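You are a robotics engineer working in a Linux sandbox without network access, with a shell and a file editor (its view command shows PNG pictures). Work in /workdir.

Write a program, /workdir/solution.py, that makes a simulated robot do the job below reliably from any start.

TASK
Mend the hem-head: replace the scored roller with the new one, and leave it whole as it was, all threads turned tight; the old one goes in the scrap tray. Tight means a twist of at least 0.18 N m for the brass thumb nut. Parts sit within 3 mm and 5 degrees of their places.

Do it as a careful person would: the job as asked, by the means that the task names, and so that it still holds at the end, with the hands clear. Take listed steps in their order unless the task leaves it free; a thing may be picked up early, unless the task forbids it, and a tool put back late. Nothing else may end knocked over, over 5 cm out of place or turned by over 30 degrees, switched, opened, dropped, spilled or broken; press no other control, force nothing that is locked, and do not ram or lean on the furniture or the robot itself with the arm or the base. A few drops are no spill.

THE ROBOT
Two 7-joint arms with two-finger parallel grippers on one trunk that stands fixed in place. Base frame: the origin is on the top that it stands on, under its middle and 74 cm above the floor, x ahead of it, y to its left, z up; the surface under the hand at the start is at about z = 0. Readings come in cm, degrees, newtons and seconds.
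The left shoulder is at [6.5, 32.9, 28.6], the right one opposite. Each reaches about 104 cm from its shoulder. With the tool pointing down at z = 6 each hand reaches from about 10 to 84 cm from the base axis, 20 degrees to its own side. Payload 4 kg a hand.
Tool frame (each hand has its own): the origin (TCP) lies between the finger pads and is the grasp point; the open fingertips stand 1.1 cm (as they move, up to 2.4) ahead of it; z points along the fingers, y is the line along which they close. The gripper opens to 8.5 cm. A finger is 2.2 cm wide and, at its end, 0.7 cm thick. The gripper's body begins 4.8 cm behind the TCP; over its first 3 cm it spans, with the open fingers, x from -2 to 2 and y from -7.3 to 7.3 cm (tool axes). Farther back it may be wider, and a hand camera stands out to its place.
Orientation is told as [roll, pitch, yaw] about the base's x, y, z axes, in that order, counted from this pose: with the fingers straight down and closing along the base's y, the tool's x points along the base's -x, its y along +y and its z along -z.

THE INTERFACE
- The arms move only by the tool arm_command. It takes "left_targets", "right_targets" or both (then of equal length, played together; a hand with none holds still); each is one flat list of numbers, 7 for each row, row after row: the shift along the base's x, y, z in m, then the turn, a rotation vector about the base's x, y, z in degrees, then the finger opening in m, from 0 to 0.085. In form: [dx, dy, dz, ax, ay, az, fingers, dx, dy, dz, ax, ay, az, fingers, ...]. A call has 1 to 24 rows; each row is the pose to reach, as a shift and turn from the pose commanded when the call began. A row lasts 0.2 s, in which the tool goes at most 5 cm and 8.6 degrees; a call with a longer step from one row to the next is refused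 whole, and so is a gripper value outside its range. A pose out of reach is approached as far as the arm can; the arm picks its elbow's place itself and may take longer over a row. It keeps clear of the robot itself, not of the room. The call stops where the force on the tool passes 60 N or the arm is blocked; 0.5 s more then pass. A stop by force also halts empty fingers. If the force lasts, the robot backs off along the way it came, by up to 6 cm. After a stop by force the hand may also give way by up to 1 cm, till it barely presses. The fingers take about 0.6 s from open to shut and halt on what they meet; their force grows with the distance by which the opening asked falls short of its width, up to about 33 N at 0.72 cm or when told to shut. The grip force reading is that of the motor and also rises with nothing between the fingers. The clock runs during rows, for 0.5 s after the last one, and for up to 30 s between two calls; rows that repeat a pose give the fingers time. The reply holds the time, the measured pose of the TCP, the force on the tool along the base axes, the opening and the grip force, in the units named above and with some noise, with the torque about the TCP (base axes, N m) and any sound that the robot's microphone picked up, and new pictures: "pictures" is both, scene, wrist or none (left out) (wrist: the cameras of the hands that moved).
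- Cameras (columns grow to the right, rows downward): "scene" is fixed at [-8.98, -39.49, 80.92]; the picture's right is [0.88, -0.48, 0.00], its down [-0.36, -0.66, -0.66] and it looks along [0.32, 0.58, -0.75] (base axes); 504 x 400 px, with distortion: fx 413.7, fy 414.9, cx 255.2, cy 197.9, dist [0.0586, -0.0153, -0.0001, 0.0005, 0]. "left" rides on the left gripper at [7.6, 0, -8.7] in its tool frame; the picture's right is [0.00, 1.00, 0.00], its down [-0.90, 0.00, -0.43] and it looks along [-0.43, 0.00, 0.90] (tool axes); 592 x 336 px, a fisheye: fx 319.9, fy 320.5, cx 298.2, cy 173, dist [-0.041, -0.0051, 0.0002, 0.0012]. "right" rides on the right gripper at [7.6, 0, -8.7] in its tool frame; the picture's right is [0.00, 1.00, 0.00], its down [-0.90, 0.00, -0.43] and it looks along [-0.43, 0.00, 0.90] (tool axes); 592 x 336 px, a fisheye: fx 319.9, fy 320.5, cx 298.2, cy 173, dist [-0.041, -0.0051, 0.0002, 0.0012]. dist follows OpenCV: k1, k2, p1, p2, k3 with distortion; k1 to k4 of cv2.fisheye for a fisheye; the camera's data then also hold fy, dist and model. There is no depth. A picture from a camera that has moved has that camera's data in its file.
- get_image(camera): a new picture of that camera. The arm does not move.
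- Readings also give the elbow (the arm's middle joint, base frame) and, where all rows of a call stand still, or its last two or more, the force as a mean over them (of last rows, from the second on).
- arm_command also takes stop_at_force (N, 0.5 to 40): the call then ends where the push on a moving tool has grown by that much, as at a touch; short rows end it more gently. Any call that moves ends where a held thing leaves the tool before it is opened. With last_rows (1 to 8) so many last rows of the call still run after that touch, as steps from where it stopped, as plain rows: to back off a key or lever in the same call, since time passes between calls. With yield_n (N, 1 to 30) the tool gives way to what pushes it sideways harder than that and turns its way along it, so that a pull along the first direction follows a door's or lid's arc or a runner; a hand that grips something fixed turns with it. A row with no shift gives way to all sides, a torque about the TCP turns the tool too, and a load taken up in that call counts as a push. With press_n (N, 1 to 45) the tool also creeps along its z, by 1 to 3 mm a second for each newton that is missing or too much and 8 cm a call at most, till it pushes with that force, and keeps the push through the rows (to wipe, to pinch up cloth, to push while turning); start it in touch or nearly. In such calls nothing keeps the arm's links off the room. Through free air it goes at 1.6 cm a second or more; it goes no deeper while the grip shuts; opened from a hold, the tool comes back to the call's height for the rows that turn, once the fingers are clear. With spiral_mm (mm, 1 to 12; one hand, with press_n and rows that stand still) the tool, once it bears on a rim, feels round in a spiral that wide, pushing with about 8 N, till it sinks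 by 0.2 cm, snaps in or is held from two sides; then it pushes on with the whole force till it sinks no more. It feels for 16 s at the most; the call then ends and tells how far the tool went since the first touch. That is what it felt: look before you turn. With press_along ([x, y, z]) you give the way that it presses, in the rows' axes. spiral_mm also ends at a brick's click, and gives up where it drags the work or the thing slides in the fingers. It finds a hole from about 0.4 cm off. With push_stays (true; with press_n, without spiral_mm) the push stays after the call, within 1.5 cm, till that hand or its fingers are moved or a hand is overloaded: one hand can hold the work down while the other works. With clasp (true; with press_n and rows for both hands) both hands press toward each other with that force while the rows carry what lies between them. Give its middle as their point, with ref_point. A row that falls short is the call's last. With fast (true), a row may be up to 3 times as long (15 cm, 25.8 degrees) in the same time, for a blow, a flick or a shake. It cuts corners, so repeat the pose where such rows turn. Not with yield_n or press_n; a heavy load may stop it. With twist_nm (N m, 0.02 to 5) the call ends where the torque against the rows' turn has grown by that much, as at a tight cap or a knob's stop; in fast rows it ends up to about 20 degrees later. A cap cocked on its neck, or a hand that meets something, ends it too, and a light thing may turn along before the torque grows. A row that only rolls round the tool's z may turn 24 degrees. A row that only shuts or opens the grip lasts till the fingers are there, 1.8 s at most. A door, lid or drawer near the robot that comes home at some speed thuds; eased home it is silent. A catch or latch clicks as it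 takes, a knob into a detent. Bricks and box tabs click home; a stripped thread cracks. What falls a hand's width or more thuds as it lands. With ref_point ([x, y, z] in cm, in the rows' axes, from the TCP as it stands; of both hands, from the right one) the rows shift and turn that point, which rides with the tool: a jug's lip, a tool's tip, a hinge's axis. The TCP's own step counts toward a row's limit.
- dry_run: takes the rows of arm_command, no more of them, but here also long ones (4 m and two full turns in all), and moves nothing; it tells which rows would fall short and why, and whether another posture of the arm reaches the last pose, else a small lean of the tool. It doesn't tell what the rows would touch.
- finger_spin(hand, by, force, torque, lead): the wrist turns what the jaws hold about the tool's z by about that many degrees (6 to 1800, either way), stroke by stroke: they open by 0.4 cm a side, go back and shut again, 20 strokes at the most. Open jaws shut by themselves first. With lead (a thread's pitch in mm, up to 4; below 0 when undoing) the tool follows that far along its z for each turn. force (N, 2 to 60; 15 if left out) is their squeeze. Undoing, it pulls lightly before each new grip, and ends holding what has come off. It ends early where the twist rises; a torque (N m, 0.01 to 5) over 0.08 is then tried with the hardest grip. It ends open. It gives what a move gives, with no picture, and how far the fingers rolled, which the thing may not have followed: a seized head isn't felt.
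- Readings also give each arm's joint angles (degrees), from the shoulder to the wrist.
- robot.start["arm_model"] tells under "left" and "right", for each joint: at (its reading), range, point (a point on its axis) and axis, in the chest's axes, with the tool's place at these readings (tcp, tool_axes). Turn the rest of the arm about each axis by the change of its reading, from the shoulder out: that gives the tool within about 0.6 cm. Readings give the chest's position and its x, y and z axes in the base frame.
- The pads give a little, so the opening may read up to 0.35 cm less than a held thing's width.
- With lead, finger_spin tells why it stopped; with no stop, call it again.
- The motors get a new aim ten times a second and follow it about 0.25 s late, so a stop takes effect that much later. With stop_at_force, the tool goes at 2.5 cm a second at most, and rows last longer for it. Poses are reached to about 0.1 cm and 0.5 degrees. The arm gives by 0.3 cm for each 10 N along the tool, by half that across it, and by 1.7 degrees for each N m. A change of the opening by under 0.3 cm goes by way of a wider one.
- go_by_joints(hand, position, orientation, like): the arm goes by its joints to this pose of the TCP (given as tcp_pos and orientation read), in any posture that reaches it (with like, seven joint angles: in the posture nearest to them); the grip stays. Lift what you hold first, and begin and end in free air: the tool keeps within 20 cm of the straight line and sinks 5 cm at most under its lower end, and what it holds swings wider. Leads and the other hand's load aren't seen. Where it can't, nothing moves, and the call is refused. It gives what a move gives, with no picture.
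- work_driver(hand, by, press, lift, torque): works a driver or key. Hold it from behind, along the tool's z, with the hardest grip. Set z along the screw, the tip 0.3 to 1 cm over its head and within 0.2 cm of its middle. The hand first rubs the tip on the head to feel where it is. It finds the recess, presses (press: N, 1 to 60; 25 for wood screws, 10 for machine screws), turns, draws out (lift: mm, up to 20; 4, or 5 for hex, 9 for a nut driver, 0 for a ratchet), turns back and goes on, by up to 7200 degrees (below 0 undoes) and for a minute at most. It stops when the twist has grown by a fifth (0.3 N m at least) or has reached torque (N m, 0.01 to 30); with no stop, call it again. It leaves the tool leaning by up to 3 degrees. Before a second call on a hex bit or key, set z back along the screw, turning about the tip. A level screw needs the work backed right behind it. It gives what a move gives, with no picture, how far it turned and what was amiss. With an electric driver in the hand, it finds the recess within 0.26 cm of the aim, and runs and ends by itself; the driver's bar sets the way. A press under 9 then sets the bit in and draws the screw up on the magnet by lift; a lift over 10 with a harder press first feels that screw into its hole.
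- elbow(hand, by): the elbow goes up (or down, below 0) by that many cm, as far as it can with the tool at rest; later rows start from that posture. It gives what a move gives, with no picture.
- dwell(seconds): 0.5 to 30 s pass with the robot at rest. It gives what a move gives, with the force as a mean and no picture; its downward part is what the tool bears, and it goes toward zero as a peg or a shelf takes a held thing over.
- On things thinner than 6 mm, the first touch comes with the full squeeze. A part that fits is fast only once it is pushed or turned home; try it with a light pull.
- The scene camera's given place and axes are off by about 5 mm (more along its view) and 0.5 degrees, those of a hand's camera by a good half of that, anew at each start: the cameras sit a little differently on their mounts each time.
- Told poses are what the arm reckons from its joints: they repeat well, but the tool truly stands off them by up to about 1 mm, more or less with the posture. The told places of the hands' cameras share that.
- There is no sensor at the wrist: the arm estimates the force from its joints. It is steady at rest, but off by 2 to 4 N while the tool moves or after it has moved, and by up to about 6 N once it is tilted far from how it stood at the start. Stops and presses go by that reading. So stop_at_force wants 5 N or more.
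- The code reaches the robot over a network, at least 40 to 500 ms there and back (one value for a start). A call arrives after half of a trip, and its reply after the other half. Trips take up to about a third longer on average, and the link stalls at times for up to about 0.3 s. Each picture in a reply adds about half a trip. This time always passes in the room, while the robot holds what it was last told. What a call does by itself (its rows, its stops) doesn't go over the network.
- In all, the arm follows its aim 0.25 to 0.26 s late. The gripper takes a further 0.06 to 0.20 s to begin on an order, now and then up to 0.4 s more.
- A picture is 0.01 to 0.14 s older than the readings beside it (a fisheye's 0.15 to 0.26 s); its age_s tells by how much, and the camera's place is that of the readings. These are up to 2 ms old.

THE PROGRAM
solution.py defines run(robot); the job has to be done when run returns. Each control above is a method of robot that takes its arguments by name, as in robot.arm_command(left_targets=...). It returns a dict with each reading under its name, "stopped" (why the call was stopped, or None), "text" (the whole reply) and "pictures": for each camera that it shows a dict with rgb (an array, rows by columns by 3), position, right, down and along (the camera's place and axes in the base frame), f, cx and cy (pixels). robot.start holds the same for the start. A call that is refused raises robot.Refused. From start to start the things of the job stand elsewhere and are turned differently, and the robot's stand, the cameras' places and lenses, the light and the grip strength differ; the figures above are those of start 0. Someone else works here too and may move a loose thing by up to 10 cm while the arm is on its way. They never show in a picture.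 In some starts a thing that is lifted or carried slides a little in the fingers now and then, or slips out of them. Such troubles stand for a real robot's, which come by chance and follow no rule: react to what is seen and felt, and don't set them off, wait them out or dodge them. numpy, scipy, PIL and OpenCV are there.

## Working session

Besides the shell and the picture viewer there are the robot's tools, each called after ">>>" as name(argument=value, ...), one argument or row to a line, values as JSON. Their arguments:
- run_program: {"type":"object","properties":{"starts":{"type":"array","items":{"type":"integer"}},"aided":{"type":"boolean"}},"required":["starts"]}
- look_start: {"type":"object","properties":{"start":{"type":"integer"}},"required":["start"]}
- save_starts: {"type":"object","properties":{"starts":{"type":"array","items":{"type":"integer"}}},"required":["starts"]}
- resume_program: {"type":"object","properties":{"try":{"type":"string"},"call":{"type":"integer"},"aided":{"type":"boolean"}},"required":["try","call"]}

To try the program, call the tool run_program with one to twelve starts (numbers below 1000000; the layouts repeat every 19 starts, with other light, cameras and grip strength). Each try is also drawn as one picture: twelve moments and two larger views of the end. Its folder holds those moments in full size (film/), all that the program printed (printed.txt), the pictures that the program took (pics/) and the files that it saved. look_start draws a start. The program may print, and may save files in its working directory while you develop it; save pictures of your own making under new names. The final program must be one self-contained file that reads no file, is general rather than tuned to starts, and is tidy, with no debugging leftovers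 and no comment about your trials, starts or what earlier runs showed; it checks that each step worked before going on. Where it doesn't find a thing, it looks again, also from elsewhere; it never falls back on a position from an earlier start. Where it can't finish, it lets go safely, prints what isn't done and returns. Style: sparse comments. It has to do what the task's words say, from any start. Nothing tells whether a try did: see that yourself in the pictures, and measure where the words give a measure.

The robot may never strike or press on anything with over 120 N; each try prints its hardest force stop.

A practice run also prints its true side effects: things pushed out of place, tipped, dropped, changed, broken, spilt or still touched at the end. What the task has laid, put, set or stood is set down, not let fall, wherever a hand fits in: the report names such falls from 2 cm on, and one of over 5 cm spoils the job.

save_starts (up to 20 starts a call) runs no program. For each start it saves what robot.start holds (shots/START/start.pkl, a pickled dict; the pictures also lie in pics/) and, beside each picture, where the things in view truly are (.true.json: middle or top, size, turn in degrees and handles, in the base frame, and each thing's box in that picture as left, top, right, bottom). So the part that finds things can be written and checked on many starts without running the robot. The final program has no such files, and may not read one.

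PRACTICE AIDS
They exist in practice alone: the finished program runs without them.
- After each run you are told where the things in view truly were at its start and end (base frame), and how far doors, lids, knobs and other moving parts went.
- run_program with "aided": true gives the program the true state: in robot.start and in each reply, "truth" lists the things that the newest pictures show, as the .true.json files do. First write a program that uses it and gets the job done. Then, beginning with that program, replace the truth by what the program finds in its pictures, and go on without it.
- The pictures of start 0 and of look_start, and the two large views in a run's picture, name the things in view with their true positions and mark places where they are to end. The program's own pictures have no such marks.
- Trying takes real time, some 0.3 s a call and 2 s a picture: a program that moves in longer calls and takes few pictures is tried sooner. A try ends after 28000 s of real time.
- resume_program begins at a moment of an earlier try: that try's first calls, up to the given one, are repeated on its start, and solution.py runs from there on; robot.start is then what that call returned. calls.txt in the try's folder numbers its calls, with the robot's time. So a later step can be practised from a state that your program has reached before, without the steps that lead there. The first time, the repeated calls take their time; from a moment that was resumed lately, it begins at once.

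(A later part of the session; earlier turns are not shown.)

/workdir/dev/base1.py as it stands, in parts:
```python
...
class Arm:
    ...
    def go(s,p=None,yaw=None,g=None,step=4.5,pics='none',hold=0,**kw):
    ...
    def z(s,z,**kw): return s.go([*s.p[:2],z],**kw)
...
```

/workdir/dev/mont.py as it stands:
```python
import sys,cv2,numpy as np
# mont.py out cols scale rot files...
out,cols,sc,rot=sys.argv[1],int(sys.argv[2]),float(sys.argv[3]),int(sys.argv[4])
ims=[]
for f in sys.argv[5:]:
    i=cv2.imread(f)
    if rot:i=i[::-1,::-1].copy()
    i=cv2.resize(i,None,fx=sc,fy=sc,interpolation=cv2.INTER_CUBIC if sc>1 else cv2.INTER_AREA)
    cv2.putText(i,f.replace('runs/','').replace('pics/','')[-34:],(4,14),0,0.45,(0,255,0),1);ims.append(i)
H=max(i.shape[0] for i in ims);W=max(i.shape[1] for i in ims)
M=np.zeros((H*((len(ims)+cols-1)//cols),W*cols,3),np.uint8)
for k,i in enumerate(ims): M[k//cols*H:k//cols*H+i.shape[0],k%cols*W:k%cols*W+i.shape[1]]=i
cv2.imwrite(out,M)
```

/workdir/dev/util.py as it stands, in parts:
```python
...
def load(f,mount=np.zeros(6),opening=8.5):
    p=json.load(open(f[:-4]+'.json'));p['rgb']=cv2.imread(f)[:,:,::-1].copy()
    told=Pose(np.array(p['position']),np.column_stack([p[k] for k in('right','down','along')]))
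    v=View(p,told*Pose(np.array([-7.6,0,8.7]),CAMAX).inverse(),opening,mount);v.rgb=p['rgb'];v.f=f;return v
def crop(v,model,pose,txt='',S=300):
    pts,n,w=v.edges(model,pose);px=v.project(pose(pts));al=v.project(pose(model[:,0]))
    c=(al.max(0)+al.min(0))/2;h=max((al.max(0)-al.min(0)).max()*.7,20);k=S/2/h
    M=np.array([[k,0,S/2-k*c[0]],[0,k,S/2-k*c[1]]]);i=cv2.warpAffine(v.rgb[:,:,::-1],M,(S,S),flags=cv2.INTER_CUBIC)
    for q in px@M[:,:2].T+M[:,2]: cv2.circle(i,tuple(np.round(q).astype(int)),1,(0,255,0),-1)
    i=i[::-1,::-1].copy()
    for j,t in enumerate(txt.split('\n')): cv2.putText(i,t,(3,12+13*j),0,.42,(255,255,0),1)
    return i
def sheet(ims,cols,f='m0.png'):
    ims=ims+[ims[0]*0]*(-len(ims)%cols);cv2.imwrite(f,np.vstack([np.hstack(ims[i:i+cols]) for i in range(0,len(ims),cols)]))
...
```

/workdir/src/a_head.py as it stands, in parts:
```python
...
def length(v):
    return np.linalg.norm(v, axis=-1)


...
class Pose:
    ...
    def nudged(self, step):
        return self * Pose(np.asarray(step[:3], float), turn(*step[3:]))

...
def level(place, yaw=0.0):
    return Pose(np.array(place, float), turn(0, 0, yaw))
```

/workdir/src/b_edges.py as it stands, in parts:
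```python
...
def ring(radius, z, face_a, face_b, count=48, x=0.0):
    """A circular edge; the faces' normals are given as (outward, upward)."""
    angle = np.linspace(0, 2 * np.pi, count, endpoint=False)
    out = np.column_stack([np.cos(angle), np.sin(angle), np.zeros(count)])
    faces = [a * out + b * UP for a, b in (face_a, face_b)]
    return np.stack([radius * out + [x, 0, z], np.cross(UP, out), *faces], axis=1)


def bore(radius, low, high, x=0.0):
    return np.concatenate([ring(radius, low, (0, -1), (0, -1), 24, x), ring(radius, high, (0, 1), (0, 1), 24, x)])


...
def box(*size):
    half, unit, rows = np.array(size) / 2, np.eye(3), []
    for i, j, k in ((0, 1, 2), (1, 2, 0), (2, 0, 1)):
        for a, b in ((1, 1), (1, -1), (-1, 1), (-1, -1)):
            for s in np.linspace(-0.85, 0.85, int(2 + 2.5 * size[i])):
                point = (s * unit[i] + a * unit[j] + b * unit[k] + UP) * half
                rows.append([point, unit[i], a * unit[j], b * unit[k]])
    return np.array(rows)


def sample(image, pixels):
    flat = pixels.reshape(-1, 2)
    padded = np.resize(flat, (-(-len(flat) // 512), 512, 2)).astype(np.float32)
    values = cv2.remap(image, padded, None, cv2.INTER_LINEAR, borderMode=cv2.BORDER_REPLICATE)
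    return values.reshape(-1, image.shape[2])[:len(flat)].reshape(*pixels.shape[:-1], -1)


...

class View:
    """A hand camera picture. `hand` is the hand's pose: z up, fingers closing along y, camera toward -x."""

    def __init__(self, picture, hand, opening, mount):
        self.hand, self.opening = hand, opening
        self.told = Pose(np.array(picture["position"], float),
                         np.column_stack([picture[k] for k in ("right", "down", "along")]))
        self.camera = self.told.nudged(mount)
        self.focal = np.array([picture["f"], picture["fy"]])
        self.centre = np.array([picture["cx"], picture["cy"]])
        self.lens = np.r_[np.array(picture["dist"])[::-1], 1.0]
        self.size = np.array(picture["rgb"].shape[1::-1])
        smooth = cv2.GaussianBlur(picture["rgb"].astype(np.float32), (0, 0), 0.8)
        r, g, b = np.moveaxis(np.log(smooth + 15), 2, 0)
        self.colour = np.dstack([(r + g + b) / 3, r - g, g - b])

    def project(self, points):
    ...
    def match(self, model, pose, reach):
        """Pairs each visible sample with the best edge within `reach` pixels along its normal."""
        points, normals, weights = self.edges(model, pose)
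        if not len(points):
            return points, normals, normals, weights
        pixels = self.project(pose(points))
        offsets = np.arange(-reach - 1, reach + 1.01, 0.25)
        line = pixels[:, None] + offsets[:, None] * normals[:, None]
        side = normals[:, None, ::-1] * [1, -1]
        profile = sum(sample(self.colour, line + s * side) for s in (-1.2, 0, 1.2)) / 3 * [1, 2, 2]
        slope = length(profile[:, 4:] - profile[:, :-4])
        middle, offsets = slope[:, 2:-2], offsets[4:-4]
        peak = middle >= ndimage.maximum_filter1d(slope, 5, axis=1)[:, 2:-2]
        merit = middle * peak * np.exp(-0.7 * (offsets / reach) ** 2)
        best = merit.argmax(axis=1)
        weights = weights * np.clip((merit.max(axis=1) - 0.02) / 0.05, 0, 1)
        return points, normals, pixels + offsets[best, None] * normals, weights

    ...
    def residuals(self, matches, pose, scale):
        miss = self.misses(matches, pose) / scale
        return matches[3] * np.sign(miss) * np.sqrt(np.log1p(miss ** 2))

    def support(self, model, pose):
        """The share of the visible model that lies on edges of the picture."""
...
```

View /workdir/m0.png

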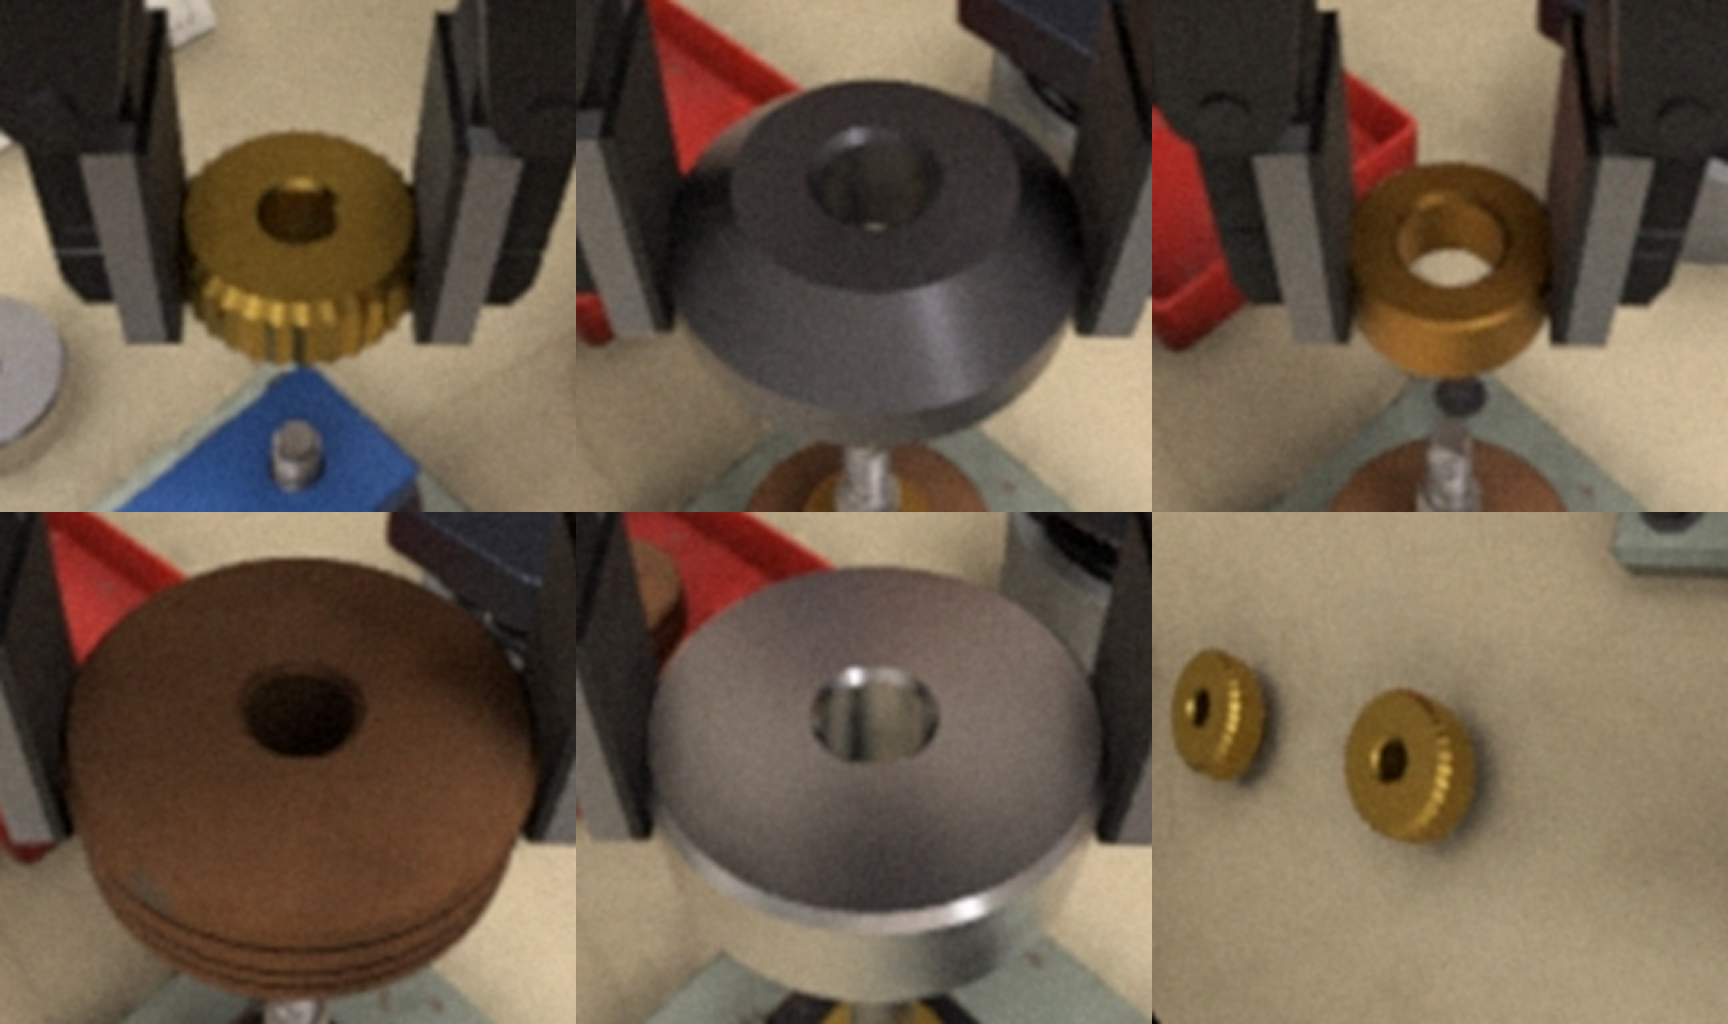

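```bash
cd /workdir; sed -i 's/int(2 + 2.5 \* size\[i\])/(24, 8, 3)[i]/' src/b_edges.py; time python3 dev/geo.py 2>&1 | tail -20 | sed 's/np.float64//g'
```

```text
[-0.069 -0.315  0.234 -1.359  0.91  -0.369 -0.03   0.023  0.002  1.462  0.683  1.449  0.386 10.309  2.976] [(0.58), (0.83), (0.61), (0.72), (0.71), (0.6), (0.49), (0.31), (0.31), (0.72), (0.77), (0.62), (0.23), (0.25), (0.57), (0.37), (0.69), (0.35), (0.71), (0.44), (0.7)]
[1.447 0.881 1.457 0.418] [-0.106  0.075 -0.019 -0.041 -0.144  0.021 -0.165  0.028 -0.011 -0.083 -0.083  0.005 -0.055 -0.024 -0.007] [(0.79), (0.76), (0.78), (0.83), (0.85)]
[10.403  2.931  0.429] [-0.105  0.075  0.006 -0.142 -0.307  0.027 -0.047 -0.129 -0.011 -0.131  0.035  0.018] [(0.72), (0.72), (0.75), (0.84)]
[2.446 2.579 0.582 1.617 0.664] [-0.087  0.055  0.001 -0.073 -0.116  0.006 -0.035 -0.046 -0.008 -0.027  0.031  0.001 -0.126 -0.011  0.012] [(0.56), (0.6), (0.61), (0.6), (0.61)]
[1.26  0.652] [-0.004  0.051  0.001 -0.182 -0.202  0.023 -0.089 -0.148 -0.003 -0.026  0.044 -0.013] [(0.76), (0.74), (0.81), (0.81)]
[2.75  0.655] [-0.036 -0.039  0.019 -0.075 -0.076  0.004 -0.063 -0.076 -0.004  0.178 -0.174  0.007] [(0.64), (0.61), (0.48), (0.77)]
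[2.772 0.61 ] [-0.039  0.006 -0.05  -0.012 -0.128  0.005 -0.315 -0.007  0.04 ] [(0.69), (0.72), (0.73)]
real	0m17.862s
user	0m16.891s
sys	0m0.174s
```

```bash
cd /workdir; cat dev/base1.py > solution.py; cat >> solution.py <<'EOF'
def run(robot):
    a=Arm(robot)
    a.z(33)
    L=lambda p,y:a.go(p,y,pics='wrist',hold=2)
    L([32,-4,33],-90)
    L([38,-12,33],-180)
    o=L([26,14,33],-180)
    T={t['name']:t for t in o['truth'] if 'centre' in t}
    c=np.array(T['blue bearing bridge']['centre'])*[1,1,0]
    L(c+[0,0,22],-180)
    for yaw in (-225,-165,-105,-45):
        o=L(c+[0,0,17],yaw)
    print(o['right_joint angles'])
EOF
```

```text
(no output)
```

>>> run_program(
  starts=[0,4,5,12,13,16],
  aided=true,
)

```text
start 0: the program ran to its end; ended at 19 s after 9 calls; force stops 0; side effects: none; picture: runs/009_start0/film.png
truly, at the start (base frame, cm): new roller middle [30.9, 8.0, 1.0], turned -179.0 degrees; bevelled pre-hem roller middle [19.0, 6.0, 9.0], turned -90.0 degrees; blue bearing bridge middle [19.0, 9.6, 10.6], turned -90.0 degrees; brass thumb nut middle [19.0, 6.0, 12.1], turned -90.0 degrees; brass thumb nut middle [19.0, 13.2, 12.1], turned -90.0 degrees; scored roller middle [19.0, 6.0, 5.9], turned -90.0 degrees; scrap tray top [13.3, -12.7, 0.4], turned -91.0 degrees; leaflet middle [49.3, 12.5, 13.3], turned -92.0 degrees; scrap tray middle [13.3, -12.7, 1.4], turned -91.0 degrees
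truly, at the end (base frame, cm): new roller middle [30.9, 8.0, 1.0], turned -179.0 degrees; bevelled pre-hem roller middle [19.0, 6.0, 9.0], turned -90.0 degrees; blue bearing bridge middle [19.0, 9.6, 10.6], turned -90.0 degrees; brass thumb nut middle [19.0, 6.0, 12.1], turned -90.0 degrees; brass thumb nut middle [19.0, 13.2, 12.1], turned -90.0 degrees; scored roller middle [19.0, 6.0, 5.9], turned -90.0 degrees; scrap tray top [13.3, -12.7, 0.4], turned -91.0 degrees; scrap tray middle [13.3, -12.7, 1.4], turned -91.0 degrees; leaflet middle [49.3, 12.5, 13.3], turned -92.0 degrees
[30.6, 64.0, -93.0, 97.5, 63.9, 89.2, 6.3]

start 4: the program ran to its end; ended at 22 s after 9 calls; force stops 0; side effects: none; picture: runs/009_start4/film.png
truly, at the start (base frame, cm): new roller middle [5.8, 14.2, 1.0], turned 132.0 degrees; bevelled pre-hem roller middle [19.0, 26.0, 9.0], turned -90.0 degrees; blue bearing bridge middle [19.0, 29.6, 10.6], turned -90.0 degrees; brass thumb nut middle [19.0, 26.0, 12.1], turned -90.0 degrees; brass thumb nut middle [19.0, 33.2, 12.1], turned -90.0 degrees; scored roller middle [19.0, 26.0, 5.9], turned -90.0 degrees; scrap tray top [17.0, -0.3, 0.4], turned 58.0 degrees; leaflet middle [44.1, 31.3, 13.3], turned -85.0 degrees; scrap tray middle [17.0, -0.3, 1.4], turned 58.0 degrees
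truly, at the end (base frame, cm): new roller middle [5.8, 14.2, 1.0], turned 132.0 degrees; bevelled pre-hem roller middle [19.0, 26.0, 9.0], turned -90.0 degrees; blue bearing bridge middle [19.0, 29.6, 10.6], turned -90.0 degrees; brass thumb nut middle [19.0, 26.0, 12.1], turned -90.0 degrees; brass thumb nut middle [19.0, 33.2, 12.1], turned -90.0 degrees; scored roller middle [19.0, 26.0, 5.9], turned -90.0 degrees; scrap tray top [17.0, -0.3, 0.4], turned 58.0 degrees; leaflet middle [44.1, 31.3, 13.3], turned -85.0 degrees; scrap tray middle [17.0, -0.3, 1.4], turned 58.0 degrees
REACH time_s: 21.3 | p: [19.04, 29.59, 16.98] | o: [0.2, 0.0, -48.2] | F: [2.1, -0.4, 2.5] | T: [0.18, 0.29, -0.2] | grip_width: 8.52 | grip_force: 0.0 | right hand out of reach, approached as far as the arm can: row 3 (row 3: the arm would meet the other arm; short by 0.0 cm and 4.0 degrees)
[59.2, 64.4, -65.6, 48.8, 55.4, 90.2, 29.4]

start 5: the program ran to its end; ended at 19 s after 9 calls; force stops 0; side effects: none; picture: runs/009_start5/film.png
truly, at the start (base frame, cm): new roller middle [10.7, -1.6, 1.0], turned -69.0 degrees; bevelled pre-hem roller middle [19.0, 16.0, 9.0], turned -90.0 degrees; blue bearing bridge middle [19.0, 19.6, 10.6], turned -90.0 degrees; brass thumb nut middle [19.0, 16.0, 12.1], turned -90.0 degrees; brass thumb nut middle [19.0, 23.2, 12.1], turned -90.0 degrees; scored roller middle [19.0, 16.0, 5.9], turned -90.0 degrees; scrap tray top [11.0, -16.0, 0.4], turned -90.0 degrees; leaflet middle [50.6, 11.0, 13.3], turned -87.0 degrees
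truly, at the end (base frame, cm): new roller middle [10.7, -1.6, 1.0], turned -69.0 degrees; bevelled pre-hem roller middle [19.0, 16.0, 9.0], turned -90.0 degrees; blue bearing bridge middle [19.0, 19.6, 10.6], turned -90.0 degrees; brass thumb nut middle [19.0, 16.0, 12.1], turned -90.0 degrees; brass thumb nut middle [19.0, 23.2, 12.1], turned -90.0 degrees; scored roller middle [19.0, 16.0, 5.9], turned -90.0 degrees; scrap tray top [11.0, -16.0, 0.4], turned -90.0 degrees; leaflet middle [50.6, 11.0, 13.3], turned -87.0 degrees; scrap tray middle [11.0, -16.0, 1.4], turned -90.0 degrees
[44.7, 57.5, -71.6, 76.7, 54.1, 82.2, 21.4]

start 12: the program ran to its end; ended at 23 s after 9 calls; force stops 0; side effects: none; picture: runs/009_start12/film.png
truly, at the start (base frame, cm): new roller middle [15.4, 6.2, 1.0], turned -122.0 degrees; bevelled pre-hem roller middle [19.0, 16.0, 9.0], turned -90.0 degrees; blue bearing bridge middle [19.0, 19.6, 10.6], turned -90.0 degrees; brass thumb nut middle [19.0, 16.0, 12.1], turned -90.0 degrees; brass thumb nut middle [19.0, 23.2, 12.1], turned -90.0 degrees; scored roller middle [19.0, 16.0, 5.9], turned -90.0 degrees; scrap tray top [20.2, -11.7, 0.4], turned -116.0 degrees; leaflet middle [51.6, 16.2, 13.3], turned -89.0 degrees
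truly, at the end (base frame, cm): new roller middle [15.4, 6.2, 1.0], turned -122.0 degrees; bevelled pre-hem roller middle [19.0, 16.0, 9.0], turned -90.0 degrees; blue bearing bridge middle [19.0, 19.6, 10.6], turned -90.0 degrees; brass thumb nut middle [19.0, 16.0, 12.1], turned -90.0 degrees; brass thumb nut middle [19.0, 23.2, 12.1], turned -90.0 degrees; scored roller middle [19.0, 16.0, 5.9], turned -90.0 degrees; scrap tray top [20.2, -11.7, 0.4], turned -116.0 degrees; leaflet middle [51.6, 16.2, 13.3], turned -89.0 degrees; scrap tray middle [20.2, -11.7, 1.4], turned -116.0 degrees
[44.5, 57.7, -71.9, 76.7, 54.2, 82.3, 21.4]

start 13: the program ran to its end; ended at 21 s after 9 calls; force stops 0; side effects: none; picture: runs/009_start13/film.png
truly, at the start (base frame, cm): new roller middle [29.9, 17.4, 1.0], turned 58.0 degrees; bevelled pre-hem roller middle [19.0, 21.0, 9.0], turned -90.0 degrees; blue bearing bridge middle [19.0, 24.6, 10.6], turned -90.0 degrees; brass thumb nut middle [19.0, 21.0, 12.1], turned -90.0 degrees; brass thumb nut middle [19.0, 28.2, 12.1], turned -90.0 degrees; scored roller middle [19.0, 21.0, 5.9], turned -90.0 degrees; scrap tray top [23.2, 1.3, 0.4], turned 143.0 degrees; leaflet middle [48.7, 31.1, 13.3], turned -79.0 degrees; scrap tray middle [23.2, 1.3, 1.4], turned 143.0 degrees
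truly, at the end (base frame, cm): new roller middle [29.9, 17.4, 1.0], turned 58.0 degrees; bevelled pre-hem roller middle [19.0, 21.0, 9.0], turned -90.0 degrees; blue bearing bridge middle [19.0, 24.6, 10.6], turned -90.0 degrees; brass thumb nut middle [19.0, 21.0, 12.1], turned -90.0 degrees; brass thumb nut middle [19.0, 28.2, 12.1], turned -90.0 degrees; scored roller middle [19.0, 21.0, 5.9], turned -90.0 degrees; scrap tray top [23.2, 1.3, 0.4], turned 143.0 degrees; scrap tray middle [23.2, 1.3, 1.4], turned 143.0 degrees; leaflet middle [48.7, 31.1, 13.3], turned -79.0 degrees
[50.7, 63.0, -73.7, 64.1, 58.7, 88.3, 24.8]

start 16: the program ran to its end; ended at 21 s after 9 calls; force stops 0; side effects: none; picture: runs/009_start16/film.png
truly, at the start (base frame, cm): new roller middle [20.3, -4.1, 1.0], turned -143.0 degrees; bevelled pre-hem roller middle [19.0, 16.0, 9.0], turned -90.0 degrees; blue bearing bridge middle [19.0, 19.6, 10.6], turned -90.0 degrees; brass thumb nut middle [19.0, 16.0, 12.1], turned -90.0 degrees; brass thumb nut middle [19.0, 23.2, 12.1], turned -90.0 degrees; scored roller middle [19.0, 16.0, 5.9], turned -90.0 degrees; scrap tray top [11.0, -16.0, 0.4], turned -90.0 degrees; leaflet middle [41.7, 11.5, 13.3], turned -100.0 degrees
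truly, at the end (base frame, cm): new roller middle [20.3, -4.1, 1.0], turned -143.0 degrees; bevelled pre-hem roller middle [19.0, 16.0, 9.0], turned -90.0 degrees; blue bearing bridge middle [19.0, 19.6, 10.6], turned -90.0 degrees; brass thumb nut middle [19.0, 16.0, 12.1], turned -90.0 degrees; brass thumb nut middle [19.0, 23.2, 12.1], turned -90.0 degrees; scored roller middle [19.0, 16.0, 5.9], turned -90.0 degrees; scrap tray top [11.0, -16.0, 0.4], turned -90.0 degrees; leaflet middle [41.7, 11.5, 13.3], turned -100.0 degrees; scrap tray middle [11.0, -16.0, 1.4], turned -90.0 degrees
[43.9, 59.9, -75.9, 76.8, 57.6, 84.7, 19.6]
```

```bash
cd /workdir; cat dev/base1.py > solution.py; cat >> solution.py <<'EOF'
def run(robot):
    a=Arm(robot);l=Arm(robot,'left')
    J=lambda t,o:print(t,o['time_s'],np.round(o['right_joint angles']).astype(int).tolist(),np.round(o['right_elbow']).astype(int).tolist(),o['right_tcp_pos'],(o['stopped'] or '')[:80])
    print(robot.start['left_joint angles']);J('start',robot.start)
    o=l.go([14,76,38],30);print(o['left_joint angles'],o['left_elbow'])
    J('up',a.z(33))
    for p,y in (([32,-4,33],-90),([38,-12,33],-180),([26,14,33],-180),([19,29.6,22],-180)):
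        J('go',a.go(p,y))
    o=robot.elbow(hand='right',by=20);J('elbow',o);print(o['text'].split('\n')[-1][:200])
    a.go([19,33.2,16],g=3.9)
    for y in (-235,-180,-120,-60,-30,-235,-60,-235,-60): J(y,a.go(yaw=y))
    J('elbow',robot.elbow(hand='right',by=20))
    J('go',a.go([19,20,19],-135))
    J('go',a.go([5.8,14.2,19],-135,g=8.5))
    J('go',a.z(5))
    for y in (-225,-180,-120,-60,-20): J(y,a.go(yaw=y))
    J('go',a.go([5.8,14.2,19],-135))
    J('go',a.go([10.7,-1.6,19],-180))
    J('go',a.z(6))
    for y in (-225,-180,-120,-90,-60): J(y,a.go(yaw=y))
    print('.'*1500)
EOF
```

```text
(no output)
```

>>> run_program(
  starts=[4],
  aided=true,
)

```text
start 4: the program ran to its end; ended at 72 s after 34 calls; force stops 0; side effects: none; picture: runs/010_start4/film.png
truly, at the start (base frame, cm): new roller middle [5.8, 14.2, 1.0], turned 132.0 degrees; bevelled pre-hem roller middle [19.0, 26.0, 9.0], turned -90.0 degrees; blue bearing bridge middle [19.0, 29.6, 10.6], turned -90.0 degrees; brass thumb nut middle [19.0, 26.0, 12.1], turned -90.0 degrees; brass thumb nut middle [19.0, 33.2, 12.1], turned -90.0 degrees; scored roller middle [19.0, 26.0, 5.9], turned -90.0 degrees; scrap tray top [17.0, -0.3, 0.4], turned 58.0 degrees; leaflet middle [44.1, 31.3, 13.3], turned -85.0 degrees; scrap tray middle [17.0, -0.3, 1.4], turned 58.0 degrees
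truly, at the end (base frame, cm): new roller middle [5.8, 14.2, 1.0], turned 132.0 degrees; bevelled pre-hem roller middle [19.0, 26.0, 9.0], turned -90.0 degrees; blue bearing bridge middle [19.0, 29.6, 10.6], turned -90.0 degrees; brass thumb nut middle [19.0, 26.0, 12.1], turned -90.0 degrees; brass thumb nut middle [19.0, 33.2, 12.1], turned -90.0 degrees; scored roller middle [19.0, 26.0, 5.9], turned -90.0 degrees; scrap tray top [17.0, -0.3, 0.4], turned 58.0 degrees; scrap tray middle [17.0, -0.3, 1.4], turned 58.0 degrees
 4.94] 
-225 49.8 [110, 44, 31, 101, -31, 44, -108] [-3, -5, 59] [5.73, 14.12, 5.01] 
-180 51.2 [93, 41, 4, 101, -4, 39, -87] [5, -6, 60] [5.73, 14.15, 5.02] 
-120 52.8 [76, 43, -22, 100, 22, 41, -49] [13, -5, 59] [5.79, 14.18, 4.93] 
-60 55.0 [56, 58, -60, 99, 58, 60, -18] [26, -4, 51] [5.66, 14.1, 4.98] 
-20 56.3 [52, 68, -74, 99, 69, 71, 15] [30, -3, 45] [5.65, 14.06, 4.88] 
go 60.0 [55, 43, -62, 91, 40, 71, -79] [23, -10, 60] [5.67, 14.1, 18.89] 
go 62.0 [32, 20, -62, 118, 23, 53, -107] [18, -26, 68] [10.63, -1.66, 18.89] 
go 64.1 [51, 35, -41, 128, 46, 32, -128] [21, -15, 63] [10.62, -1.58, 5.92] 
-225 65.5 [66, 29, -20, 129, 24, 25, -150] [15, -14, 65] [10.67, -1.59, 5.98] 
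-180 67.6 [56, 33, -34, 128, 38, 29, -120] [19, -15, 64] [10.64, -1.61, 5.95] 
-120 69.1 [38, 48, -65, 128, 63, 48, -86] [31, -15, 57] [10.64, -1.61, 5.97] 
-90 70.3 [35, 56, -74, 128, 69, 58, -62] [35, -14, 53] [10.61, -1.7, 5.99] 
-60 71.5 [33, 71, -89, 128, 75, 78, -39] [40, -12, 43] [10.66, -1.64, 5.97] 
............................................................................................................................................................................................................................................................................................................................................................................................................................................................................................................................................................................................................................................................................................................................................................................................................................................................................................................................................................................................................................................................................................................................................................................................................................................................................................................................................................................................................................................................................................................................................................
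```

```bash
cd /workdir; cat $(ls -d runs/* | tail -1)/printed.txt | grep -v -e '^\.\.\.' | sed 's/| F:.*as the arm can//' | head -60
```

```text
[-2.2, 4.5, 20.9, 91.4, -1.6, 84.3, -156.8]
start 0.0 [49, 25, 0, 78, 0, 77, 130] [18, -20, 67] [37.44, 3.88, 28.49] 
[-48.4, 20.4, 48.4, 73.8, -15.4, 92.5, -115.6] [15.5, 44.8, 67.9]
up 3.6 [49, 24, -1, 72, 0, 84, 130] [18, -20, 67] [37.39, 3.88, 32.98] 
go 6.5 [60, 11, 15, 90, -3, 79, 45] [10, -26, 70] [31.99, -3.94, 32.98] 
go 9.5 [56, 10, 28, 92, -5, 79, -28] [11, -27, 70] [37.97, -12.01, 33.0] 
go 11.6 [79, 28, 22, 66, -10, 87, -59] [10, -13, 65] [25.89, 14.03, 32.87] 
go 14.1 [84, 51, 19, 44, -14, 87, -72] [10, 0, 55] [19.13, 29.61, 22.1] 
elbow 15.2 [84, 51, 19, 44, -14, 87, -72] [10, 0, 55] [19.12, 29.6, 22.08] 
chest axes: [[1.0, 0.0, 0.0], [0.0, 1.0, 0.0], [0.0, 0.0, 1.0]]
-235 19.2 [92, 63, 50, 38, -43, 90, -119] [5, 5, 47] [18.98, 33.17, 15.96] 
-180 20.7 [82, 59, 11, 36, -10, 85, -75] [12, 3, 50] [18.96, 33.19, 16.11] 
-120 22.3 [71, 62, -29, 35, 26, 86, -28] [18, 2, 49] [19.08, 33.2, 16.05] 
-60 24.1 [68, 64, -43, 36, 38, 88, 28] [20, 2, 47] [18.97, 33.18, 16.01] 
REACH time_s: 25.1 | p: [19.06, 33.25, 16.04] | o: [0.2, 0.0, -50.1] : row 1 (row 1: the arm would meet the other arm; short by 0.0 cm and 5.0 degrees)
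-30 25.1 [68, 65, -49, 35, 43, 90, 37] [21, 2, 47] [19.06, 33.25, 16.04] 
-235 28.7 [91, 62, 45, 38, -39, 89, -120] [6, 4, 48] [18.99, 33.26, 16.0] 
-60 32.2 [69, 64, -42, 35, 37, 88, 29] [20, 2, 47] [19.04, 33.18, 16.06] 
-235 35.7 [91, 62, 45, 38, -39, 89, -121] [6, 4, 48] [18.95, 33.23, 16.02] 
-60 39.2 [69, 64, -42, 35, 37, 88, 28] [20, 2, 48] [18.94, 33.19, 16.03] 
elbow 41.7 [78, 59, -1, 36, 1, 84, 40] [14, 2, 50] [18.97, 33.22, 16.01] 
go 44.3 [84, 38, 15, 76, -10, 68, -24] [9, -7, 62] [18.89, 20.01, 19.03] 
go 45.9 [99, 28, 13, 92, -7, 60, -39] [3, -13, 66] [5.7, 14.13, 18.98] 
go 47.4 [97, 41, 11, 100, -11, 40, -36] [3, -5, 60] [5.76, 14.18, 4.94] 
-225 49.8 [110, 44, 31, 101, -31, 44, -108] [-3, -5, 59] [5.73, 14.12, 5.01] 
-180 51.2 [93, 41, 4, 101, -4, 39, -87] [5, -6, 60] [5.73, 14.15, 5.02] 
-120 52.8 [76, 43, -22, 100, 22, 41, -49] [13, -5, 59] [5.79, 14.18, 4.93] 
-60 55.0 [56, 58, -60, 99, 58, 60, -18] [26, -4, 51] [5.66, 14.1, 4.98] 
-20 56.3 [52, 68, -74, 99, 69, 71, 15] [30, -3, 45] [5.65, 14.06, 4.88] 
go 60.0 [55, 43, -62, 91, 40, 71, -79] [23, -10, 60] [5.67, 14.1, 18.89] 
go 62.0 [32, 20, -62, 118, 23, 53, -107] [18, -26, 68] [10.63, -1.66, 18.89] 
go 64.1 [51, 35, -41, 128, 46, 32, -128] [21, -15, 63] [10.62, -1.58, 5.92] 
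-225 65.5 [66, 29, -20, 129, 24, 25, -150] [15, -14, 65] [10.67, -1.59, 5.98] 
-180 67.6 [56, 33, -34, 128, 38, 29, -120] [19, -15, 64] [10.64, -1.61, 5.95] 
-120 69.1 [38, 48, -65, 128, 63, 48, -86] [31, -15, 57] [10.64, -1.61, 5.97] 
-90 70.3 [35, 56, -74, 128, 69, 58, -62] [35, -14, 53] [10.61, -1.7, 5.99] 
-60 71.5 [33, 71, -89, 128, 75, 78, -39] [40, -12, 43] [10.66, -1.64, 5.97] 
```

```bash
cd /workdir
python3 dev/mont.py m0.png 4 0.8 1 $(for s in 4 5 12 13 16; do ls runs/009_start$s/pics/*right.png | sed -n '2p;3p;4p;7p'; done)
```

```text
(no output)
```

View /workdir/m0.png

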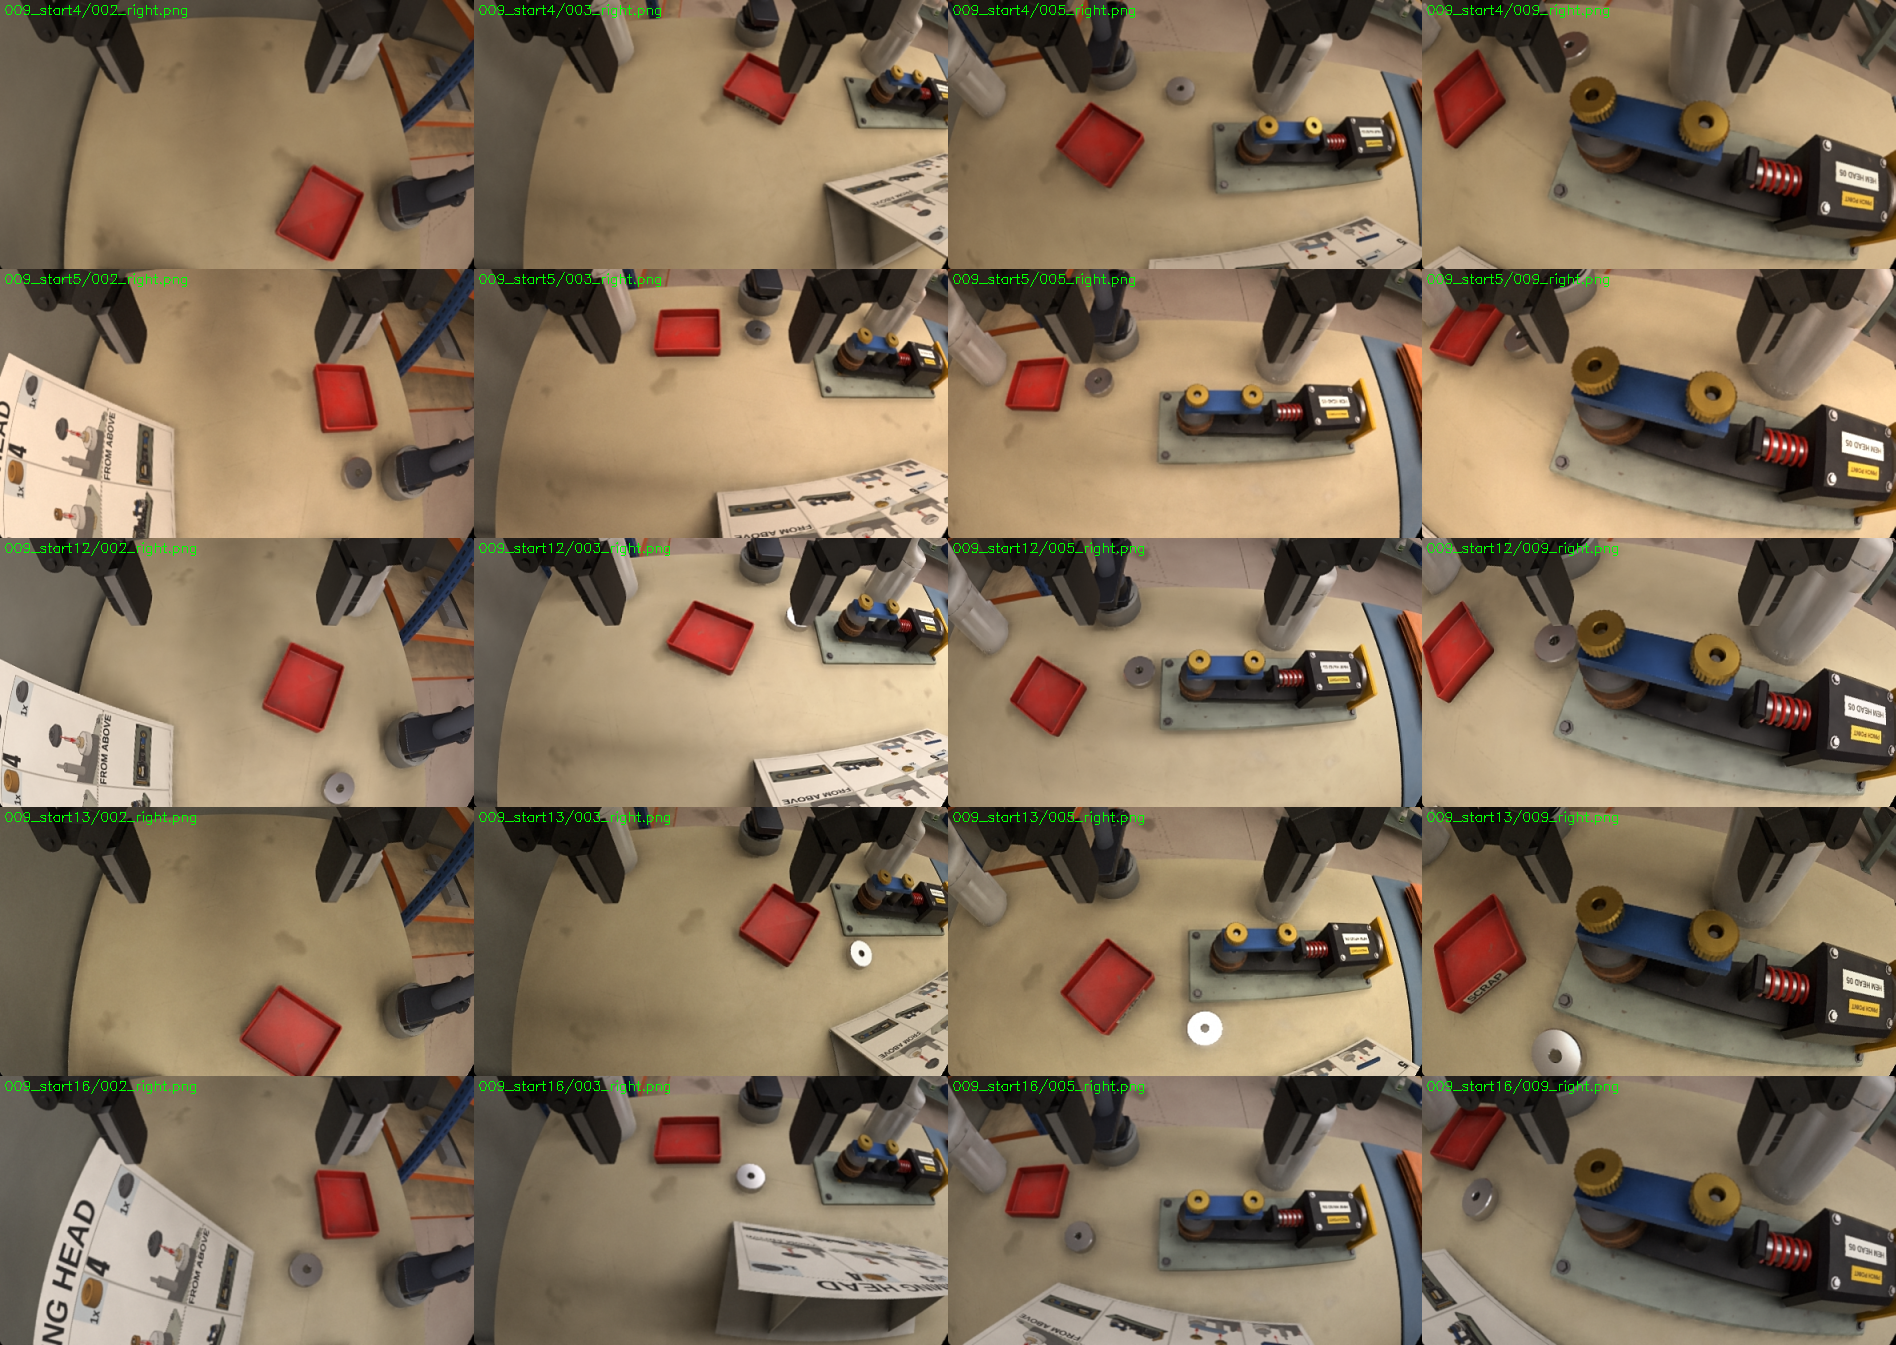

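```bash
cd /workdir; python3 - <<'EOF'
s=open('src/b_edges.py').read()
s=s.replace('''        smooth = cv2.GaussianBlur(picture["rgb"].astype(np.float32), (0, 0), 0.8)
        r, g, b = np.moveaxis(np.log(smooth + 15), 2, 0)
        self.colour = np.dstack([(r + g + b) / 3, r - g, g - b])
''','''        self.image = cv2.GaussianBlur(picture["rgb"].astype(np.float32), (0, 0), 0.8) + 12
''')
s=s.replace('''        profile = sum(sample(self.colour, line + s * side) for s in (-1.2, 0, 1.2)) / 3 * [1, 2, 2]
''','''        profile = sum(sample(self.image, line + s * side) for s in (-1.2, 0, 1.2))
        profile = (profile / profile.mean(axis=1, keepdims=True)) ** GAM / GAM @ OPPONENT * [1, 1.5, 1.5]
''')
s=s.replace('''class View:''','''OPPONENT = np.array([[1 / 3, 1, 0], [1 / 3, -1, 1], [1 / 3, 0, -1]])  # brightness, red-green, green-blue
GAM = 1


class View:''')
open('src/b_edges.py','w').write(s)
EOF
cat >> dev/util.py <<'EOF'
def solve(obs,x0,sig,reaches=(12,8,5,3,2,2)):
    x=x0.copy()
    for reach in reaches:
        ms=[]
        for v,m,p in obs(x):
            mt=v.match(m,p,reach);idx=[np.argmin(length(m[:,0]-q)) for q in mt[0]];ms.append((idx,mt))
        def err(x): return np.concatenate([(x-x0)/sig]+[v.residuals((m[i,0],*mt[1:]),p,reach/3) for (v,m,p),(i,mt) in zip(obs(x),ms)])
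        x=least_squares(err,x,method='lm',xtol=1e-5,ftol=1e-5).x
    return x
EOF
cat > dev/geo.py <<'EOF'
exec(open('dev/util.py').read())
nut=lambda g:np.concatenate([ring(g[0],g[1],(0,-1),(1,0)),ring(g[2],1.75,(0,1),(1,0)),bore(g[3],0,1.75)])
for GAM in (1,2):
  for s,y0 in ((0,6),(4,26),(5,16),(12,16),(13,21),(16,16)):
    vs=[load(f) for f in sorted(glob.glob(f'runs/009_start{s}/pics/*right.png'))[3:]]
    def items(x): return [(nut(x[9:13]),level([19+x[6],y+x[7],11.2+x[8]])) for y in(y0,y0+7.2)]+[(box(x[13],x[14],1.2),level([19+x[6],y0+3.6+x[7],10+x[8]],-90))]
    def obs(x):
        for v in vs:v.camera=v.told.nudged(x[:6])
        it=items(x);return [(v,m,p) for v in vs for m,p in it]
    x=solve(obs,np.array([0,0,0,0,0,0,0,0,0,1.45,.8,1.45,.45,10.4,3.]),np.array([.3]*3+[.4]*3+[.1,.1,.02]+[.05]*6))
    print(s,x,np.round(np.mean([v.support(m,p) for v,m,p in obs(x)]),2))
EOF
time python3 dev/geo.py 2>&1 | tail -20
```

```text
0 [ 0.083 -0.004  0.108 -0.245  0.315 -0.205 -0.071  0.03   0.001  1.485  0.785  1.476  0.442 10.416  2.979] 0.74
4 [-0.585  0.092 -0.44  -0.082 -0.127 -0.066 -0.015  0.015 -0.002  1.489  0.802  1.476  0.437 10.398  2.985] 0.75
5 [-0.222  0.347  0.05   0.131  0.07  -0.028 -0.042 -0.062  0.     1.494  0.819  1.476  0.446 10.381  2.971] 0.74
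12 [-0.074 -0.115 -0.135  0.115  0.133 -0.002  0.06  -0.017 -0.001  1.496  0.811  1.48   0.457 10.375  2.978] 0.78
13 [-0.132  0.316 -0.189 -0.06   0.24   0.244 -0.041 -0.05  -0.001  1.494  0.815  1.488  0.447 10.406  2.984] 0.78
16 [-0.205 -0.059  0.146 -0.118  0.066 -0.128 -0.087  0.032  0.001  1.488  0.785  1.481  0.445 10.431  2.979] 0.73
0 [ 0.079 -0.005  0.135 -0.214  0.32  -0.17  -0.075  0.039  0.001  1.503  0.844  1.491  0.48  10.386  2.964] 0.72
4 [-0.559  0.1   -0.408 -0.035 -0.224 -0.079 -0.021  0.023 -0.002  1.502  0.849  1.487  0.468 10.355  2.974] 0.73
5 [-0.223  0.345  0.065  0.181  0.045 -0.045 -0.046 -0.049  0.     1.515  0.865  1.486  0.485 10.363  2.978] 0.72
12 [-0.067 -0.123 -0.112  0.152  0.095 -0.031  0.057 -0.005 -0.     1.513  0.851  1.484  0.499 10.367  2.976] 0.75
13 [-0.109  0.307 -0.136 -0.049  0.155  0.232 -0.045 -0.04  -0.002  1.5    0.834  1.492  0.481 10.365  2.97 ] 0.75
16 [-0.193 -0.046  0.181 -0.034  0.025 -0.122 -0.089  0.043  0.001  1.497  0.82   1.493  0.475 10.386  2.969] 0.69
real	0m24.445s
user	0m23.526s
sys	0m0.236s
```

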